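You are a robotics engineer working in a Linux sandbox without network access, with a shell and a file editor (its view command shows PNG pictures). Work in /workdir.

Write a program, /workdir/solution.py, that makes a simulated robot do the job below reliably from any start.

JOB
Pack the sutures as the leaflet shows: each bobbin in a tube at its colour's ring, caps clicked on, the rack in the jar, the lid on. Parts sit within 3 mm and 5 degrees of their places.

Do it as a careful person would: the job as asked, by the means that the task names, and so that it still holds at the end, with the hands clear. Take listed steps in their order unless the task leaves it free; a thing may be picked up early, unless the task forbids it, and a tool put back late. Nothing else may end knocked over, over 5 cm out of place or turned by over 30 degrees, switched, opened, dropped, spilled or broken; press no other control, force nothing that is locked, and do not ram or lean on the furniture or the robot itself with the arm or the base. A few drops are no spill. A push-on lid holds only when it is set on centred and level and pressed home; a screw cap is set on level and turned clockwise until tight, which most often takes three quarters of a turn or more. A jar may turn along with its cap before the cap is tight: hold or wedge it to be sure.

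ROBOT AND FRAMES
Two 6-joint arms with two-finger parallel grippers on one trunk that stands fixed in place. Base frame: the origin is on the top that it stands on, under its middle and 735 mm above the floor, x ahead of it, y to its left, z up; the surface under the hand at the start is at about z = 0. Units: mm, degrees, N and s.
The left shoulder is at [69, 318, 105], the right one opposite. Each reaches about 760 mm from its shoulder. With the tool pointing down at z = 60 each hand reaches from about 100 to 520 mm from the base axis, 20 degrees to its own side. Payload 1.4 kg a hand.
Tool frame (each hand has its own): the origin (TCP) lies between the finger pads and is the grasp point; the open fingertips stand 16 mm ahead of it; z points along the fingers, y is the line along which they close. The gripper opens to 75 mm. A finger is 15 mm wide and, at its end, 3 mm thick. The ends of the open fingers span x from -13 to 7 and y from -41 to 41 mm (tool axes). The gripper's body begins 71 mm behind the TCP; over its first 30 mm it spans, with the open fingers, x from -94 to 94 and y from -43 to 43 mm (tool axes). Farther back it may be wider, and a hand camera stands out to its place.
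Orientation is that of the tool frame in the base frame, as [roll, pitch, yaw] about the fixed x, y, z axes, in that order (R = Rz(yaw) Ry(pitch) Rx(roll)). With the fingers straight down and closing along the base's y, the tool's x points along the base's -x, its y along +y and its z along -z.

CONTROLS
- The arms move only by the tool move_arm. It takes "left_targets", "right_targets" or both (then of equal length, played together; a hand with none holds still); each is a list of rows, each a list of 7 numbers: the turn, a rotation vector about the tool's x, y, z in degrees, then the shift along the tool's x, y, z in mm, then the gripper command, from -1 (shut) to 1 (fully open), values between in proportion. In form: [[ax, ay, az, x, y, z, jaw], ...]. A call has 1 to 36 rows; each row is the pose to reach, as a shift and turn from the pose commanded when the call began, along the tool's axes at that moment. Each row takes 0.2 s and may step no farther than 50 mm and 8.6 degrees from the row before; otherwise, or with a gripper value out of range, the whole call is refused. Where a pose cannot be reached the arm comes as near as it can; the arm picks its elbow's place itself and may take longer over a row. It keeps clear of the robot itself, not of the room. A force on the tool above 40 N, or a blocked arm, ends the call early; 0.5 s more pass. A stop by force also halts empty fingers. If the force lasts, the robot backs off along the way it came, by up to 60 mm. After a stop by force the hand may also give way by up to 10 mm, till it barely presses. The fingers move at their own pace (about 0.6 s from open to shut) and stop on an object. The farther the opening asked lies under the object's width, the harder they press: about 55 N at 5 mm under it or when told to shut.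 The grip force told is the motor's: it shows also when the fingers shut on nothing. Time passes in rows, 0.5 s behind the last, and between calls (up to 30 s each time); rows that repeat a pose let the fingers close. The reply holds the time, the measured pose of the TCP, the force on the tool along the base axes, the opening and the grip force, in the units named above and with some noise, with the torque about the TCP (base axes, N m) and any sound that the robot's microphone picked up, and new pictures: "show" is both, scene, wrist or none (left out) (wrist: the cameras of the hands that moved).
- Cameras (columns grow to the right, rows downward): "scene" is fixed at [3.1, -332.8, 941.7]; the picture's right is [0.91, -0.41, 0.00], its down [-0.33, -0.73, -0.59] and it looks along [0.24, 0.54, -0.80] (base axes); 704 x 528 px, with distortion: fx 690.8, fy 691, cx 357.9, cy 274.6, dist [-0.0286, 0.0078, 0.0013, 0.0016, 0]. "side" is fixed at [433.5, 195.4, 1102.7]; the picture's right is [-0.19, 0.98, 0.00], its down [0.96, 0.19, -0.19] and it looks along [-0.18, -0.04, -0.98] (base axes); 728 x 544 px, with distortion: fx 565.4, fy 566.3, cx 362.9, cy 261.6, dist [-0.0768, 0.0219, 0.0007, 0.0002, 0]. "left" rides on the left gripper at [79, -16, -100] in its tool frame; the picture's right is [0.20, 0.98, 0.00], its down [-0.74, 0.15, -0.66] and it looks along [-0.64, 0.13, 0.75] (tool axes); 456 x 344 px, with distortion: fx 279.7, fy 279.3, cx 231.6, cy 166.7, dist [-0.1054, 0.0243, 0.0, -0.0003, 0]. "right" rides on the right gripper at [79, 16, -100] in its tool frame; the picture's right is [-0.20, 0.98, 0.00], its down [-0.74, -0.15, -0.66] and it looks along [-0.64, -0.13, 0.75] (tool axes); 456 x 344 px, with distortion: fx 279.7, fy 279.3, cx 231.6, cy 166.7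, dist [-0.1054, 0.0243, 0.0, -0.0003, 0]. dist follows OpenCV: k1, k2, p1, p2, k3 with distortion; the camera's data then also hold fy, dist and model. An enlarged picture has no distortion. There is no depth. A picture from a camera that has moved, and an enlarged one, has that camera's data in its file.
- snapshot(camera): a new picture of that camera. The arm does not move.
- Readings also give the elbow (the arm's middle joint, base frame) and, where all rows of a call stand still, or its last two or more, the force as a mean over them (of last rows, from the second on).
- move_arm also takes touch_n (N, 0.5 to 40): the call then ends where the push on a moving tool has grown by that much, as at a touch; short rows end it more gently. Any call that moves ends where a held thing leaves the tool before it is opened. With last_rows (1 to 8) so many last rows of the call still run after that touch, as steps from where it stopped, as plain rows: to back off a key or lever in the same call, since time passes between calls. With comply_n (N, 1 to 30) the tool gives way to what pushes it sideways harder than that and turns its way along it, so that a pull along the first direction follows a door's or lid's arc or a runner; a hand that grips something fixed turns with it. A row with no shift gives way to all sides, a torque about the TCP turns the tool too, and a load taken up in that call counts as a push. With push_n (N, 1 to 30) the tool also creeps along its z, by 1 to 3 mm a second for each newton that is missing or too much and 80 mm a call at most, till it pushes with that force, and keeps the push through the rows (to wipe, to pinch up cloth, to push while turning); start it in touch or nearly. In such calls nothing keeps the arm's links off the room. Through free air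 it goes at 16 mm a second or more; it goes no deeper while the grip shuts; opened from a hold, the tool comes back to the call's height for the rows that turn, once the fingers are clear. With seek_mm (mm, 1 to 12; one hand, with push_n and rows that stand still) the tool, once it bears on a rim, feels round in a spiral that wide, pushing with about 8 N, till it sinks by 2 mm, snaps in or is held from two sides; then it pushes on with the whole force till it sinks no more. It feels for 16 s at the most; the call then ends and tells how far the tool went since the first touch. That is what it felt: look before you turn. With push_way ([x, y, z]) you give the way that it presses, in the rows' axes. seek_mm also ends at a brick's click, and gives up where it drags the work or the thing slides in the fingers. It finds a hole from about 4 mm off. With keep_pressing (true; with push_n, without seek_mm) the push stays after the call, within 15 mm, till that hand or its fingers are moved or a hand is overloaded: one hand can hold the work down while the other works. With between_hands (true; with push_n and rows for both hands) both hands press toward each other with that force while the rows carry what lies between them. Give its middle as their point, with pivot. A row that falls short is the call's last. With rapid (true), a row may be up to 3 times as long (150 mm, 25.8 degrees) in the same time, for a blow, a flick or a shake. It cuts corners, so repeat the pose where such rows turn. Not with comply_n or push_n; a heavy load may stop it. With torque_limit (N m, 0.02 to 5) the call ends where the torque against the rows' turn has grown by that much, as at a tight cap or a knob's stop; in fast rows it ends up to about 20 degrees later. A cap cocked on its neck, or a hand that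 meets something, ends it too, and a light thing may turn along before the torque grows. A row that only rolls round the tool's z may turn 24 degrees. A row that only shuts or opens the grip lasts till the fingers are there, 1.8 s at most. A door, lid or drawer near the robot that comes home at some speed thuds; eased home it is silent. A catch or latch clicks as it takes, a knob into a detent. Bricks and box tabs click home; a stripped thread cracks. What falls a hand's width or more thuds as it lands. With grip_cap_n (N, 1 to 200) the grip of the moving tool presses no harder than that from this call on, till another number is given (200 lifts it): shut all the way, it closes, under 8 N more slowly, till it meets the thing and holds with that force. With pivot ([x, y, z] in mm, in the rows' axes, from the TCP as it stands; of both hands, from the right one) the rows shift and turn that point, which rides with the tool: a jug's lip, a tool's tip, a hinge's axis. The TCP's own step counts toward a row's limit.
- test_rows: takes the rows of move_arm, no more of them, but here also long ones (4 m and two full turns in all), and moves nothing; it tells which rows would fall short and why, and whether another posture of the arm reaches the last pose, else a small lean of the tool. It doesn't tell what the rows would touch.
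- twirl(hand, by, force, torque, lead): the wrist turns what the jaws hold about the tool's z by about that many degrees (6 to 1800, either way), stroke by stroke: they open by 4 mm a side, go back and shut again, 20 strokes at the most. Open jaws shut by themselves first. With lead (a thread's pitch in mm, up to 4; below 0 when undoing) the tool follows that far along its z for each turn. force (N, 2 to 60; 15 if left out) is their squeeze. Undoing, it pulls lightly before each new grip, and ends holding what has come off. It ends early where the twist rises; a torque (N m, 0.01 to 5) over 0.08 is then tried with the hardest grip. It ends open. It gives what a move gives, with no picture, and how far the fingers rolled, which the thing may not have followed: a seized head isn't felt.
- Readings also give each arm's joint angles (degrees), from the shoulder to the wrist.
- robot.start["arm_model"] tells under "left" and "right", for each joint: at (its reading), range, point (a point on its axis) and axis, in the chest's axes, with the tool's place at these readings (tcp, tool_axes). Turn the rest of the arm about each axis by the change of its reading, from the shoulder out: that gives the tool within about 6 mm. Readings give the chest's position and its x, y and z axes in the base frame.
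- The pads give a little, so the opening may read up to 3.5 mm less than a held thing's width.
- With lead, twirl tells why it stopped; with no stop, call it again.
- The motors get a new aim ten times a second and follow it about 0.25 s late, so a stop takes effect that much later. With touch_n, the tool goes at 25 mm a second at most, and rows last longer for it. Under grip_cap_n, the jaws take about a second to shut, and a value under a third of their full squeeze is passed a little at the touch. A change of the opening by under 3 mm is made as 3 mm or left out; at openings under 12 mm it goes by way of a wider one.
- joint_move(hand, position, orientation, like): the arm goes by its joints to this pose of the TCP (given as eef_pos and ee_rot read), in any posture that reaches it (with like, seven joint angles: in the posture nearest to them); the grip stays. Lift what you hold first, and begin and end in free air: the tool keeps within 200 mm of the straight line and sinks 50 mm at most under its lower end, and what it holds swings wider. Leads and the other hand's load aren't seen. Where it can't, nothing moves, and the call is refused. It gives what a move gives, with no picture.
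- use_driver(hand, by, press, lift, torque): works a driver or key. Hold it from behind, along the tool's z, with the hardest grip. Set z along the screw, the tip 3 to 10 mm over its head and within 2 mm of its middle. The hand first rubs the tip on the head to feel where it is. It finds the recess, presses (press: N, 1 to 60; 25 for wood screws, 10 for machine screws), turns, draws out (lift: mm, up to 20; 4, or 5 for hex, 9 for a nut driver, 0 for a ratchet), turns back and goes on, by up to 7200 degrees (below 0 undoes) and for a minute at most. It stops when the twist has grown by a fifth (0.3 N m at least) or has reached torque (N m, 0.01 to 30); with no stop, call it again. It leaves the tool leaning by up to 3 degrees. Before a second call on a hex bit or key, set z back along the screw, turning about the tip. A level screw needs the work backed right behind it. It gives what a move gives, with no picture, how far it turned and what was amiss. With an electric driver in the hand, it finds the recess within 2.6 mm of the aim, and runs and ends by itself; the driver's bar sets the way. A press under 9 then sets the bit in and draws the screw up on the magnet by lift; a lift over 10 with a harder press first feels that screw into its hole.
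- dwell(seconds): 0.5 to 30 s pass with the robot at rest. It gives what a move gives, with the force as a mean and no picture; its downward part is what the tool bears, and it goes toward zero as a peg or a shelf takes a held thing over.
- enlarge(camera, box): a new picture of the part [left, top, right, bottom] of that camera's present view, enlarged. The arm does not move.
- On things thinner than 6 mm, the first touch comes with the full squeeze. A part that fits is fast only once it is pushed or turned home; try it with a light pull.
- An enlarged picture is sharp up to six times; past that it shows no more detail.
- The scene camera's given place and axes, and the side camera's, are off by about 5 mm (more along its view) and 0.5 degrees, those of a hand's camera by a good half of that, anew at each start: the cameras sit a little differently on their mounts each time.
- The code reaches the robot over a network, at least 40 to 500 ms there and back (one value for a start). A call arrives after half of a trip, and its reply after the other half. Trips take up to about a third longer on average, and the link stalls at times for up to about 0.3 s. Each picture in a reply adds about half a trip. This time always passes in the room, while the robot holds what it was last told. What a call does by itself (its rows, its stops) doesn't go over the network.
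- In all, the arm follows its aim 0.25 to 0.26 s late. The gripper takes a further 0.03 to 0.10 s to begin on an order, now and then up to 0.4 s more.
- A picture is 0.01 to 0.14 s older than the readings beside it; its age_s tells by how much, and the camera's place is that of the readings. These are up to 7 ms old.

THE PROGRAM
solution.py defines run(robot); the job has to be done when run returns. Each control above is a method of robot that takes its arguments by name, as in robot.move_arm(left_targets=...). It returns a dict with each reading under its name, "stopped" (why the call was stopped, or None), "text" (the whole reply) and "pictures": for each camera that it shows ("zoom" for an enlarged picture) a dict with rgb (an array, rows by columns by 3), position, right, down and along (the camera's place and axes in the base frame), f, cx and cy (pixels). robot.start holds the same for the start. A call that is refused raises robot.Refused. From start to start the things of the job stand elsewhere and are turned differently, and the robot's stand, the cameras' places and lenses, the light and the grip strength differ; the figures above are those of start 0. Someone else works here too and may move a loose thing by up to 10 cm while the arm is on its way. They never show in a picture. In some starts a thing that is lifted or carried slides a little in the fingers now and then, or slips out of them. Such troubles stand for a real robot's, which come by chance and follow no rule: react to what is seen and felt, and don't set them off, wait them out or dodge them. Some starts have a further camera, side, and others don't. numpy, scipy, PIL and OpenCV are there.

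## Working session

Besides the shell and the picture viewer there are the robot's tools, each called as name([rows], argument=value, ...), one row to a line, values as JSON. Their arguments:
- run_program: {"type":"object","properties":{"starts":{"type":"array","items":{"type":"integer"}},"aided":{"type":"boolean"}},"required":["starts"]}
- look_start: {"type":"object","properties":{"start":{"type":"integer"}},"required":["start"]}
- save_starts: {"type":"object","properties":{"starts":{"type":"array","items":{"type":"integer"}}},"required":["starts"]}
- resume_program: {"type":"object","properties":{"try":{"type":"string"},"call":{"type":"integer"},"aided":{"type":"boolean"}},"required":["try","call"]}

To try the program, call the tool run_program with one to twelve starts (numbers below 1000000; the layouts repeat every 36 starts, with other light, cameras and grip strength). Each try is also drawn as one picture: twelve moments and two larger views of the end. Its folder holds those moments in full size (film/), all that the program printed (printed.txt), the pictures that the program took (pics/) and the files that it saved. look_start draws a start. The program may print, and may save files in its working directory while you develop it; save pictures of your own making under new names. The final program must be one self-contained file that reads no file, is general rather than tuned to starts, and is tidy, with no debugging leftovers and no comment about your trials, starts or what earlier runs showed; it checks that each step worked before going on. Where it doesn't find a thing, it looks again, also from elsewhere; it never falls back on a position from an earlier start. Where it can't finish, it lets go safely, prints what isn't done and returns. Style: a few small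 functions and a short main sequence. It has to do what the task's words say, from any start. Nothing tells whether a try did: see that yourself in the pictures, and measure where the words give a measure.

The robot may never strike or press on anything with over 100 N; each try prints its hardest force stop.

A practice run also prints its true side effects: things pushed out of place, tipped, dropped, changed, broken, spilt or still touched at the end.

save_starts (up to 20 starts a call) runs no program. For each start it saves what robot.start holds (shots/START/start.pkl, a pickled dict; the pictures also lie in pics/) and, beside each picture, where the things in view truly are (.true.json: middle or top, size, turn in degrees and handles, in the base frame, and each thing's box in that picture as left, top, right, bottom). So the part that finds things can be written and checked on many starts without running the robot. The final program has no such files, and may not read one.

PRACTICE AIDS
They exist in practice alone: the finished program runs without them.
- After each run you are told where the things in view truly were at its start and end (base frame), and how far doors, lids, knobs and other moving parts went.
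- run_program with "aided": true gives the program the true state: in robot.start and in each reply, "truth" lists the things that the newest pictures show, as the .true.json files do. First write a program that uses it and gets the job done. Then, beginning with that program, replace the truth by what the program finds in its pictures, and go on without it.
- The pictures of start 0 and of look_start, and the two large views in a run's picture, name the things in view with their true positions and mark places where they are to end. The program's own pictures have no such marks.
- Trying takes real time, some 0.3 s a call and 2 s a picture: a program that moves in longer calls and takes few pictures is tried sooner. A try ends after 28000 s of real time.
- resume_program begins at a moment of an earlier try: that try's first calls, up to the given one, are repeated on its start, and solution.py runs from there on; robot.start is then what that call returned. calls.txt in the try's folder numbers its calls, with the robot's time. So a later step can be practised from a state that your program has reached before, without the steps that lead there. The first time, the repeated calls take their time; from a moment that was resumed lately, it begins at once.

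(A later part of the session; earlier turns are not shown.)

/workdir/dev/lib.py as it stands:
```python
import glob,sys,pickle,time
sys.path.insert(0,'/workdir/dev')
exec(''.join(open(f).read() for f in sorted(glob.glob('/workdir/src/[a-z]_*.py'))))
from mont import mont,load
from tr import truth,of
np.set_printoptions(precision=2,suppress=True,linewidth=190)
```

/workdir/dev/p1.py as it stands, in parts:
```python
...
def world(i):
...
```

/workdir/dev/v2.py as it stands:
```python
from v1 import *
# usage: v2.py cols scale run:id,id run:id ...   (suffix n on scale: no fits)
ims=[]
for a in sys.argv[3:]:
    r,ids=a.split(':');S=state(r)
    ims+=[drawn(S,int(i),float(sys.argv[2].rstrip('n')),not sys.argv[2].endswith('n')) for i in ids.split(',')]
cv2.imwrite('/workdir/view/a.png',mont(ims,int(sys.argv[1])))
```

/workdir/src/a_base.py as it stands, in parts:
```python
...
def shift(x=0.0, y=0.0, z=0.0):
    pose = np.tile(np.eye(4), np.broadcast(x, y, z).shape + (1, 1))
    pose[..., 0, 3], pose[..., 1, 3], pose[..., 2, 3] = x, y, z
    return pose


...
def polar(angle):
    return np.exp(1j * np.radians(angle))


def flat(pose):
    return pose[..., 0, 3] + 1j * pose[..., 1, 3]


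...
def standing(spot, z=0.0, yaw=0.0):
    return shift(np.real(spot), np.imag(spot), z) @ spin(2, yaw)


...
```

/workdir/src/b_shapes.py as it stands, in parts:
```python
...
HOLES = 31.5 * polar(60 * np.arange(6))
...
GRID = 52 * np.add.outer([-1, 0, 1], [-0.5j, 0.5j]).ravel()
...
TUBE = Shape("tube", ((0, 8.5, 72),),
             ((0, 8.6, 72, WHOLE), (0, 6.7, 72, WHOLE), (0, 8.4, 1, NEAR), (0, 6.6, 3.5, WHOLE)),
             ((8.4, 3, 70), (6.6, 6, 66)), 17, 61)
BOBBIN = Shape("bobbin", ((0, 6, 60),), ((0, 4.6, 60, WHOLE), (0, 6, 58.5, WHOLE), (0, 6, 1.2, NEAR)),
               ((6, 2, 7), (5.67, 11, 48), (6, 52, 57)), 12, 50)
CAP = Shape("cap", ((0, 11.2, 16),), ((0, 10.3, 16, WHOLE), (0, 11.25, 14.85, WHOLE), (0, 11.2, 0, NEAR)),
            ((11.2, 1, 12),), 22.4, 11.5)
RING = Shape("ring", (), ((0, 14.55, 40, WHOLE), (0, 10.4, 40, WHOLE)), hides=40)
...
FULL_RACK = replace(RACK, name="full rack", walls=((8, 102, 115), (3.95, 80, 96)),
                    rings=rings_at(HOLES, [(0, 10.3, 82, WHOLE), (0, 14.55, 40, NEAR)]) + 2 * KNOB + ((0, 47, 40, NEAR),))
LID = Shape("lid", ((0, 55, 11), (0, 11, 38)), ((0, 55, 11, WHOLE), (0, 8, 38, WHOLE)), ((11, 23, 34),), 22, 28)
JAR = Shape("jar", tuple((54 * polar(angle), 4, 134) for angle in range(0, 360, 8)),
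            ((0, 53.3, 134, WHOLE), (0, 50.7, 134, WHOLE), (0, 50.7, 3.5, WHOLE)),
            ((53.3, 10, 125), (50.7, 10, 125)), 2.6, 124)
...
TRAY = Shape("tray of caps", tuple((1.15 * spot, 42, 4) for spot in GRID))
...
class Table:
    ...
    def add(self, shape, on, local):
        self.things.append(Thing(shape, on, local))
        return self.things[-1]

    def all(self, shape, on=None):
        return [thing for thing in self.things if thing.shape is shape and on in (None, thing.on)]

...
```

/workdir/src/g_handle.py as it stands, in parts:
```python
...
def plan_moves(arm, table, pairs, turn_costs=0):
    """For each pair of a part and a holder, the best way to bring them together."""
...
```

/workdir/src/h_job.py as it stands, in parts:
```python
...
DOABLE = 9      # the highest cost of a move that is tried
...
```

View /workdir/view/a.png

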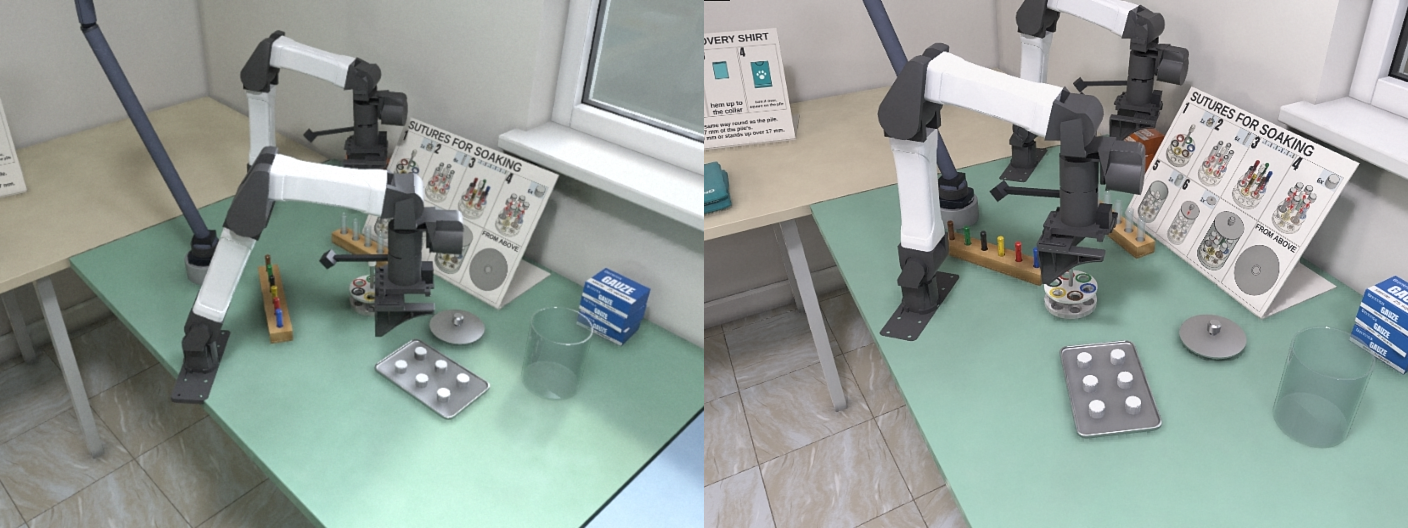

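```bash
cd /workdir/dev; cat > p4.py <<'EOF'
from p1 import *
def log(*a): pass
def sim(arm,tab,pairs):
    out=[]
    while pairs:
        moves=plan_moves(arm,tab,pairs)
        best=[min((m for m in moves if m.holder is h),key=attrgetter('cost')) for h in {m.holder for m in moves}]
        ok=[m for m in best if m.cost<DOABLE]
        m=max(ok,key=attrgetter('cost')) if ok else min(best,key=attrgetter('cost'))
        out.append(m.cost);m.part.on=m.holder;m.part.local=shift(z=m.seat.rest)
        pairs=[(p,h) for p,h in pairs if p is not m.part and h is not m.holder]
    return np.array(out).round(1)
rng=np.random.default_rng(0)
for i in map(int,sys.argv[1:]):
    tab,rack,arm,arms=world(i)
    tr=tab.all(TRAY)[0];tab.things.remove(tab.all(CAP)[0])
    jar,lid=tab.all(JAR)[0],tab.all(LID)[0]
    d=np.angle(flat(jar.pose)-flat(rack.pose),deg=True)
    tr.pose=standing(flat(tr.pose)+50*polar(d-20),0,d)
    for s in GRID: tab.add(CAP,tr,standing(s,4))
    rings=[tab.add(RING,rack,standing(s)) for s in HOLES]
    a=sim(arm,tab,list(product(tab.all(TUBE),rings)))
    b=sim(arm,tab,[(bb,tab.all(TUBE,rings[j])[0]) for bb,j in zip(tab.all(BOBBIN),rng.permutation(6))])
    c=sim(arm,tab,list(product(tab.all(CAP),tab.all(TUBE))))
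    rack.shape=FULL_RACK;R=arms[1]
    r=lambda t,a=R:round(abs(flat(t.pose)-flat(a.base)))
    print(i,arm.hand[0],r(rack,arm),'T',a.max(),'B',np.sort(b)[-3:],'C',np.sort(c)[-2:],'| R',r(rack),r(lid),r(jar),'L',r(lid,arms[0]),r(jar,arms[0]),np.round([plan_moves(x,tab,[(p,jar)])[0].cost for x in arms[::-1] for p in(rack,lid)],1),flush=True)
EOF
(python p4.py $(seq 0 2 35) > /tmp/pa.txt 2>&1 & python p4.py $(seq 1 2 35) > /tmp/pb.txt 2>&1; wait); cat /tmp/pa.txt /tmp/pb.txt | sort -n
```

```text
0 l 182 T 1.1 B [0.7 0.7 0.7] C [2.6 3.1] | R 543 531 396 L 430 574 [0.4 0.  inf 0.5]
1 l 328 T 1.0 B [0.6 0.7 0.8] C [2.1 2.8] | R 596 486 452 L 442 589 [2.1 0.  inf 0.6]
2 l 294 T 0.8 B [0.6 0.7 0.8] C [2.3 3.3] | R 461 466 417 L 500 629 [0.4 0.  inf 3.4]
3 l 247 T 0.9 B [0.6 0.7 0.8] C [1.8 2.6] | R 528 509 439 L 460 612 [0.4 0.  inf 0.8]
4 l 222 T 1.0 B [1.1 1.3 1.4] C [2.  2.8] | R 617 523 398 L 396 599 [2.4 0.  inf 0.7]
5 l 287 T 0.9 B [0.5 0.7 0.7] C [2.4 3.3] | R 483 473 396 L 488 664 [0.3 0.  inf inf]
6 l 289 T 0.9 B [0.6 0.7 0.7] C [2.4 3.3] | R 477 481 474 L 486 717 [0.9 0.1 inf inf]
7 l 243 T 0.9 B [0.6 0.7 0.8] C [2.2 2.7] | R 502 502 412 L 454 584 [0.4 0.  inf 0.5]
8 l 211 T 1.1 B [0.7 0.7 0.8] C [1.8 2.6] | R 534 558 396 L 416 571 [0.4 0.1 inf 0.5]
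9 l 177 T 0.9 B [0.7 0.7 0.8] C [1.8 2.6] | R 521 520 425 L 371 583 [0.4 0.  inf 0.6]
10 l 248 T 1.0 B [1.  1.  1.1] C [2.1 2.8] | R 560 495 412 L 468 570 [0.5 0.  inf 0.5]
11 l 185 T 0.9 B [0.7 0.7 0.8] C [2.3 3. ] | R 502 463 426 L 399 618 [0.4 0.  inf 0.8]
12 l 189 T 1.1 B [0.6 0.7 0.8] C [1.8 2.7] | R 540 519 471 L 421 609 [0.8 0.1 inf 0.7]
13 l 279 T 1.1 B [0.6 0.6 0.7] C [2.  2.8] | R 541 483 410 L 448 584 [0.4 0.  inf 0.5]
14 r 379 T inf B [0.6 0.6 1.1] C [2.1 3.2] | R 379 509 658 L 680 895 [inf inf inf inf]
15 l 233 T 0.9 B [0.7 0.9 1.8] C [2.1 2.8] | R 541 610 358 L 383 600 [0.4 0.3 inf 0.8]
16 l 277 T 0.8 B [0.7 0.7 0.9] C [2.4 3. ] | R 457 548 414 L 424 653 [0.4 0.1 inf inf]
17 l 290 T 0.9 B [0.6 0.7 0.7] C [2.1 3.3] | R 491 555 417 L 435 666 [0.4 0.1 inf inf]
18 l 239 T 1.0 B [0.6 0.7 0.8] C [2.  2.8] | R 585 480 505 L 382 626 [2.  0.1 inf 3.4]
19 l 253 T 0.9 B [0.6 0.6 0.7] C [2.  2.9] | R 570 486 459 L 448 599 [0.9 0.  inf 0.7]
20 l 260 T 1.0 B [0.6 0.7 0.8] C [2.1 2.7] | R 504 480 345 L 453 564 [0.2 0.  inf 0.4]
21 l 380 T 1.4 B [0.6 0.6 1. ] C [3.  4.5] | R 493 364 339 L 515 696 [0.2 0.  inf inf]
22 l 295 T 1.0 B [0.6 0.7 0.8] C [2.3 3. ] | R 515 458 461 L 510 721 [0.5 0.1 inf inf]
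23 l 330 T 1.0 B [0.6 0.6 0.8] C [2.1 4.3] | R 506 323 459 L 520 702 [0.5 0.  inf inf]
24 r 303 T 1.0 B [0.7 0.8 1. ] C [1.9 2.7] | R 303 444 524 L 584 819 [2.  0.2 inf inf]
25 l 258 T 0.9 B [0.6 0.7 0.8] C [1.9 2.8] | R 539 532 460 L 431 593 [0.5 0.1 inf 0.7]
26 r 270 T 1.6 B [0.7 0.7 0.8] C [2.  2.9] | R 270 515 674 L 763 970 [inf inf inf inf]
27 r 359 T 5.2 B [0.6 0.6 0.9] C [2.1 2.8] | R 359 500 579 L 650 803 [inf 0.5 inf inf]
28 l 272 T 1.0 B [0.8 0.9 0.9] C [1.9 2.8] | R 602 562 414 L 428 592 [2.  0.1 inf 0.6]
29 l 252 T 1.2 B [0.7 1.5 1.8] C [2.  2.7] | R 590 504 507 L 412 594 [2.  0.1 inf 0.7]
30 r 307 T 1.6 B [0.6 0.7 0.7] C [2.1 2.9] | R 307 465 568 L 641 818 [inf 0.5 inf inf]
31 l 296 T 1.0 B [0.6 0.8 0.8] C [2.1 3. ] | R 474 530 437 L 441 686 [0.4 0.  inf inf]
32 l 269 T 0.8 B [0.5 0.6 0.8] C [2.8 3.5] | R 471 487 503 L 489 664 [1.5 0.1 inf inf]
33 l 315 T 1.0 B [0.5 0.7 0.7] C [3.1 3.5] | R 490 474 463 L 487 645 [0.5 0.1 inf 3.5]
34 l 265 T 1.0 B [0.5 0.7 0.8] C [1.9 2.7] | R 565 497 470 L 421 577 [1.  0.1 inf 0.5]
35 l 246 T 0.9 B [0.6 0.7 0.8] C [1.9 2.8] | R 576 529 379 L 422 592 [1.  0.  inf 0.6]
```

```bash
cd /workdir/dev; for s in 0 4; do awk '/MOVE right full rack/{p=1} /MOVE right lid/{p=0} p' ../runs/014_start$s/log.txt | grep -vE "^\[.{10}\]    r " | cut -c1-190; echo; done
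```

```text
[603  927.3] MOVE right full rack cost 0.3 tilt 35 az 70 20 drop 0
[605  930.4]  fit full rack pic605 share 0.59 at[220.2 218.9   1.9] lean[0.3 0.4] moved[-1.9 -1.7  1.8 -0.3  0.4  0.3] TRUTH-fit[ 0.5 -0.3 -1.9] tilt 0
[607  931.8]  fit full rack pic607 share 0.61 at[220.1 218.6   1.5] lean[0.3 0.4] moved[-0.2 -0.2 -0.4 -0.3  0.4 -0.1] TRUTH-fit[ 0.7  0.  -1.5] tilt 0
[609  933.4]  fit full rack pic609 share 0.59 at[220.1 221.3   0.7] lean[ 0.1 -0.2] moved[ 0.9  1.6 -0.8  0.2  0.   0.1] TRUTH-fit[ 0.8 -2.1 -0.7] tilt 0
[613  936.9]  fit full rack pic613 share 0.61 at[219.9 220.9  -0.1] lean[-0. -0.] moved[ 0.6  0.6 -0.8  0.  -0.  -0.1] TRUTH-fit[ 1.1 -1.9  0.1] tilt 0
[615  938.3]  fit full rack pic615 share 0.62 at[219.6 221.5   0.6] lean[ 0.1 -0.2] moved[-0.1 -0.3  0.7  0.2 -0.  -0. ] TRUTH-fit[ 1.3 -2.2 -0.6] tilt 0
[617  941.9] TRUTH MOVED tube rack [222.0, 218.0, 59.0] -> [219.0, 214.0, 87.0] yaw -71.0 -72.0 tilt 1
[618  941.9]  fit full rack pic618 share 0.62 at[219.1 215.2  28.2] lean[0.3 0.6] moved[ 0.5 -0.3  0.1  0.2 -0.   0.1] TRUTH-fit[-0.4 -1.8 -0.2] tilt 1
[619  947.3] TRUTH MOVED tube rack [219.0, 214.0, 87.0] -> [227.0, -140.0, 211.0] yaw -72.0 -87.0 tilt 1
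[620  947.3]  fit jar pic620 share 0.72 at[ 429.2 -140.8   -2.9] lean[-0.1  0.1] moved[-0.2  0.  -0.3 -0.1 -0.1 -0. ] TRUTH-fit[-5.1 -3.2  2.9] tilt 0
[621  950.6] TRUTH MOVED tube rack [227.0, -140.0, 211.0] -> [429.0, -137.0, 215.0] yaw -87.0 -126.0 tilt 5
[622  950.6]  fit full rack pic622 share 0.32 at[ 427.4 -139.9  159.9] lean[0.7 0.6] moved[ 0.1 -0.4  2.9  0.4  0.6 -0.2] TRUTH-fit[ 0.9  2.3 -3.9] tilt 5
[623  952.1] TRUTH MOVED tube rack [429.0, -137.0, 215.0] -> [428.0, -135.0, 193.0] yaw -126.0 -126.0 tilt 6
[626  954.3]  fit full rack pic626 share 0.27 at[ 430.7 -138.8  136.9] lean[-0.6 -0.3] moved[ 0.9  0.5 -1.   0.2  0.1 -0.1] TRUTH-fit[-0.1  3.1 -3.9] tilt 5
[627  954.3] OFF 2.6 height 5.79
[630  957.0]  fit full rack pic630 share 0.31 at[ 433.2 -140.1  134.9] lean[-1.   0.5] moved[ 0.   0.6  1.4  0.6  0.1 -0.8] TRUTH-fit[-2.2  3.6 -1.9] tilt 4
[631  957.0] OFF 4.19 height 3.8
[632  958.7] TRUTH MOVED tube rack [428.0, -135.0, 193.0] -> [431.0, -137.0, 192.0] yaw -126.0 -125.0 tilt 5
[635  960.8]  fit full rack pic635 share 0.32 at[ 431.1 -140.4  133.1] lean[-0.5 -0.1] moved[ 0.5  0.   1.7  0.  -0.2  0.4] TRUTH-fit[-0.6  3.5 -0.1] tilt 5
[636  960.8] OFF 2.12 height 1.93
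[637  963.0] ENTER 0.76 [-2.  -0.2 10.3]
[638  964.2] TRUTH MOVED tube rack [431.0, -137.0, 192.0] -> [428.0, -139.0, 191.0] yaw -125.0 -125.0 tilt 5
[640  966.4] TRUTH MOVED tube rack [428.0, -139.0, 191.0] -> [425.0, -140.0, 191.0] yaw -125.0 -125.0 tilt 5
[641  966.4]  fit full rack pic641 share 0.40 at[ 423.7 -139.6  131.5] lean[ 1.  -0.9] moved[ 1.   0.1  1.1 -0.3 -0.2  1. ] TRUTH-fit[0.3 0.5 0.5] tilt 5
[642  966.4] OFF 5.43 height 0.39
[646  970.1]  fit full rack pic646 share 0.51 at[ 428.9 -140.5  131.9] lean[-0.7 -0.9] moved[ 0.6 -0.5  0.4 -0.4 -1.4  1.2] TRUTH-fit[-1.1 -0.6  0.1] tilt 4
[647  970.1] OFF 0.28 height 0.72
[648  972.3] TRUTH MOVED tube rack [425.0, -140.0, 191.0] -> [433.0, -139.0, 191.0] yaw -125.0 -126.0 tilt 5
[648  972.3] ENTER -0.05 [0.7 0.6 7.7]
[649  973.4] TRUTH MOVED tube rack [433.0, -139.0, 191.0] -> [430.0, -140.0, 193.0] yaw -126.0 -126.0 tilt 3
[651  974.5]  fit full rack pic651 share 0.57 at[ 432.1 -140.1  133.8] lean[-1.  -0.4] moved[ 0.2 -0.2 -0.1  0.2 -0.9  0.8] TRUTH-fit[-1.1  0.5  0.2] tilt 3
[652  974.5] OFF 1.72 height 2.62
[654  976.1]  fit full rack pic654 share 0.59 at[ 431.1 -141.   135.3] lean[-0.9 -0.1] moved[ 0.6  0.  -0.4  0.2 -0.7  0.6] TRUTH-fit[-1.1  0.   0.7] tilt 2
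[655  976.1] OFF 1.0 height 4.21
[657  977.7]  fit full rack pic657 share 0.60 at[ 429.9 -141.5  135.3] lean[-0.3  0.2] moved[ 0.4  0.  -0.6  0.4 -0.3  0.6] TRUTH-fit[-0.6 -0.7 -0.3] tilt 1
[658  977.7] OFF 1.41 height 4.13
[659  980.1] TRUTH MOVED tube rack [430.0, -140.0, 193.0] -> [435.0, -138.0, 191.0] yaw -126.0 -127.0 tilt 3
[659  980.1] TRUTH MOVED soaking jar [424.0, -144.0, 67.0] -> [428.0, -142.0, 70.0] yaw -14.0 -14.0 tilt 4
[659  980.1] ENTER -0.02 [1.2 0.9 2.8]
[660  987.5] TRUTH MOVED tube rack [435.0, -138.0, 191.0] -> [425.0, -141.0, 64.0] yaw -127.0 -127.0 tilt 0
[660  987.5] TRUTH MOVED soaking jar [428.0, -142.0, 70.0] -> [427.0, -142.0, 67.0] yaw -14.0 -14.0 tilt 0
[660  987.5] SINK 9.5 7.22 [-3.  -1.8 -1.7]
[661  987.5]  fit jar pic661 share 0.62 at[ 430.8 -142.6   -1.2] lean[-0.3  0.1] moved[-2.8  0.4  1.6 -0.1 -0.3  0. ] TRUTH-fit[-3.5  0.5  1.2] tilt 0
[662  987.5]  fit full rack pic662 share 0.61 at[ 423.5 -142.7    4.8] lean[1.1 0.7] moved[ 0.3  0.2 -0.5  0.2  0.3  0.1] TRUTH-fit[0.4 1.  0.2] tilt 0
[666  992.5] TRUTH MOVED tube rack [425.0, -141.0, 64.0] -> [429.0, -141.0, 64.0] yaw -127.0 -127.0 tilt 0
[666  992.5] SINK 3.0 5.86 [0.2 0.2 5.4]
[669  995.3]  fit jar pic669 share 0.59 at[ 430.8 -143.3   -0.9] lean[-0.3  0.1] moved[ 0.9 -0.7  0.4 -0.1 -0.3  0. ] TRUTH-fit[-3.4  1.2  0.9] tilt 0
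[669  995.3]  fit full rack pic669 share 0.57 at[ 431.4 -142.8    3.8] lean[0.4 0.3] moved[-0.8 -0.2  1.2 -0.4  0.1 -0. ] TRUTH-fit[-2.8  1.5  1.2] tilt 0
[669  995.3] SEATED full rack [  0.6    0.51   4.7   -0.36   0.6  -35.67]
[673 1001.1]  fit jar pic673 share 0.71 at[ 431.2 -142.6   -2.2] lean[-0.2 -0. ] moved[ 1.6 -0.5 -1.4  0.  -0.2  0. ] TRUTH-fit[-3.9  0.7  2.2] tilt 0
[675 1004.1]  fit lid pic675 share 0.93 at[430.7  80.8  -0.5] lean[0. 0.] moved[ 0.7  0.7 -0.5 -0.   0.  -0. ] TRUTH-fit[-0.8  0.1  0.5] tilt 0
[675 1004.1] COSTS [0.02]

[555  809.2] MOVE right full rack cost 2.87 tilt 45 az 70 20 drop 0
[557  813.1]  fit full rack pic557 share 0.50 at[281.2 277.3   1.8] lean[-0.1  0.1] moved[-2.4 -4.   2.8 -0.1 -0.  -0.1] TRUTH-fit[-0.1 -0.5 -1.8] tilt 0
[559  814.3]  fit full rack pic559 share 0.54 at[280.3 275.9   1.9] lean[-0.1  0.3] moved[-0.2 -1.3  0.1 -0.3 -0.   0. ] TRUTH-fit[ 0.8  0.7 -1.9] tilt 0
[561  815.6]  fit full rack pic561 share 0.49 at[279.6 276.9   1.5] lean[ 0.1 -0. ] moved[ 0.3  1.  -0.4  0.1  0.1  0.5] TRUTH-fit[ 1.3  0.2 -1.5] tilt 0
[563  816.8]  fit full rack pic563 share 0.48 at[280.2 277.1   1.3] lean[-0.1 -0. ] moved[ 0.7  0.1 -0.2 -0.  -0.1 -0.5] TRUTH-fit[ 0.9 -0.1 -1.3] tilt 0
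[566  818.9]  fit full rack pic566 share 0.52 at[279.3 276.8   0.5] lean[-0.1  0.1] moved[ 1.7  1.6 -0.9 -0.2 -0.1  0. ] TRUTH-fit[ 1.8  0.1 -0.5] tilt 0
[568  822.5] TRUTH MOVED tube rack [281.0, 276.0, 59.0] -> [280.0, 272.0, 88.0] yaw -22.0 -21.0 tilt 2
[569  822.5]  fit full rack pic569 share 0.45 at[277.7 270.6  30.1] lean[0.6 1.5] moved[-1.5  0.2 -0.4 -0.3  0.1 -0. ] TRUTH-fit[ 1.7 -0.1 -1.1] tilt 2
[570  828.3] TRUTH MOVED tube rack [280.0, 272.0, 88.0] -> [190.0, -160.0, 218.0] yaw -21.0 -41.0 tilt 3
[571  828.3]  fit jar pic571 share 0.61 at[ 438.9 -164.7   -0.9] lean[-0.2  0.1] moved[ 0.2  0.2  0.2 -0.1 -0.2  0. ] TRUTH-fit[-3.7 -2.4  0.9] tilt 0
[572  831.8] TRUTH MOVED tube rack [190.0, -160.0, 218.0] -> [443.0, -163.0, 223.0] yaw -41.0 -71.0 tilt 8
[573  831.8]  fit full rack pic573 share 0.34 at[ 440.8 -162.5  162.8] lean[-1.7 -1. ] moved[-1.  -0.2  0.5  0.  -2.2  0.1] TRUTH-fit[4.  0.6 1.3] tilt 8
[574  833.4] TRUTH MOVED tube rack [443.0, -163.0, 223.0] -> [441.0, -164.0, 196.0] yaw -71.0 -71.0 tilt 6
[577  835.3]  fit full rack pic577 share 0.37 at[ 437.4 -164.2  136.8] lean[-0.3 -0.2] moved[ 0.2 -0.1 -0.   0.  -0.8 -0.1] TRUTH-fit[4.9 0.3 0.2] tilt 6
[578  835.3] OFF 1.18 height 3.64
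[581  837.6]  fit full rack pic581 share 0.40 at[ 442.4 -164.1  137.7] lean[-2.4 -0.6] moved[ 0.3  0.1 -0.3  0.1 -2.2 -0.4] TRUTH-fit[3.1 1.7 0.3] tilt 6
[582  837.6] OFF 3.87 height 4.59
[584  838.9]  fit full rack pic584 share 0.50 at[ 442.9 -163.   137.5] lean[-2.3 -0.9] moved[ 0.1  0.1 -0.3  0.  -2.3  0.1] TRUTH-fit[ 1.5 -0.1 -0.4] tilt 4
[585  838.9] OFF 4.67 height 4.37
[586  841.0] TRUTH MOVED tube rack [441.0, -164.0, 196.0] -> [444.0, -163.0, 192.0] yaw -71.0 -71.0 tilt 2
[586  841.0] ENTER -0.33 [-2.7 -1.1 -0.8]
[587  842.4] TRUTH MOVED tube rack [444.0, -163.0, 192.0] -> [454.0, -160.0, 193.0] yaw -71.0 -71.0 tilt 5
[587  842.4] SINK 9.5 134.69 [-4.2 -1.1 -3. ]
[588  843.5] TRUTH MOVED tube rack [454.0, -160.0, 193.0] -> [433.0, -167.0, 191.0] yaw -71.0 -71.0 tilt 1
[589  844.5] TRUTH MOVED tube rack [433.0, -167.0, 191.0] -> [438.0, -165.0, 194.0] yaw -71.0 -71.0 tilt 1
[590  844.5]  fit full rack pic590 share 0.48 at[ 437.3 -165.3  135.8] lean[0.1 0. ] moved[-0.  -0.  -0.   0.1 -0.3  0.1] TRUTH-fit[ 0.6  0.3 -0.8] tilt 1
[591  844.5] OFF 1.45 height 2.68
[593  845.8]  fit full rack pic593 share 0.50 at[ 437.8 -165.3  135.8] lean[-0.1  0. ] moved[-0.1  0.   0.2  0.1 -0.2 -0. ] TRUTH-fit[0.3 0.2 0.2] tilt 1
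[594  845.8] OFF 1.06 height 2.65
[596  847.1]  fit full rack pic596 share 0.49 at[ 438.7 -164.9  137.3] lean[-0.2  0. ] moved[-0.   0.   0.  -0.   0.1 -0.1] TRUTH-fit[ 0.6 -0.1 -0.3] tilt 1
[597  847.1] OFF 0.39 height 4.13
[598  849.2] TRUTH MOVED tube rack [438.0, -165.0, 194.0] -> [438.0, -165.0, 186.0] yaw -71.0 -71.0 tilt 1
[598  849.2] ENTER -5.67 [ 1.6  0.4 -0.9]
[599  856.0] TRUTH MOVED tube rack [438.0, -165.0, 186.0] -> [440.0, -165.0, 68.0] yaw -71.0 -71.0 tilt 1
[599  856.0] SINK 9.5 10.61 [-0.2  0.3 -1.4]
[600  856.0]  fit jar pic600 share 0.56 at[ 439.6 -163.4   -0.7] lean[-0.2  0.1] moved[ 0.7  0.2  0.2 -0.1 -0.2  0. ] TRUTH-fit[-2.5 -2.7  0.7] tilt 0
[601  856.0]  fit full rack pic601 share 0.50 at[ 437.  -163.9    9.5] lean[0.3 0. ] moved[ 0.3  0.1 -0.5  0.1  0.1  0.2] TRUTH-fit[ 2.7 -1.1 -0.5] tilt 1
[603  858.5] TRUTH MOVED tube rack [440.0, -165.0, 68.0] -> [443.0, -164.0, 64.0] yaw -71.0 -71.0 tilt 0
[603  858.5] TRUTH MOVED soaking jar [435.0, -167.0, 67.0] -> [440.0, -165.0, 67.0] yaw 13.0 13.0 tilt 0
[603  858.5] SINK 3.0 5.91 [ 0.  -0.6  2.7]
[606  861.0]  fit jar pic606 share 0.62 at[ 443.1 -163.1   -0.2] lean[-0.4  0. ] moved[ 0.5  0.3  0.5 -0.  -0.4  0. ] TRUTH-fit[-2.6 -1.9  0.2] tilt 0
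[606  861.0]  fit full rack pic606 share 0.45 at[ 444.2 -163.2    4.5] lean[-0.2  0.4] moved[ 0.9 -0.4  1.2 -0.4 -0.2  0. ] TRUTH-fit[-1.  -1.2  0.5] tilt 0
[606  861.0] SEATED full rack [  1.09  -0.14   4.71  -0.47   0.1  -41.21]
[610  865.8]  fit jar pic610 share 0.53 at[ 440.4 -161.8   -2.1] lean[ 0.2 -0.4] moved[-0.3  0.  -1.9  0.4  0.2  0. ] TRUTH-fit[-0.7 -2.8  2.1] tilt 0
[612  868.8]  fit lid pic612 share 0.90 at[401.   98.1  -0.2] lean[-0.1  0.1] moved[-0.1 -0.3 -0.2 -0.1 -0.1 -0. ] TRUTH-fit[-1.  -1.1  0.2] tilt 0
[612  868.8] COSTS [0.03]
```

```bash
cd /workdir/dev; python v2.py 3 1.25 014_start0:620,661,669,673,618,622
```

```text
(no output)
```

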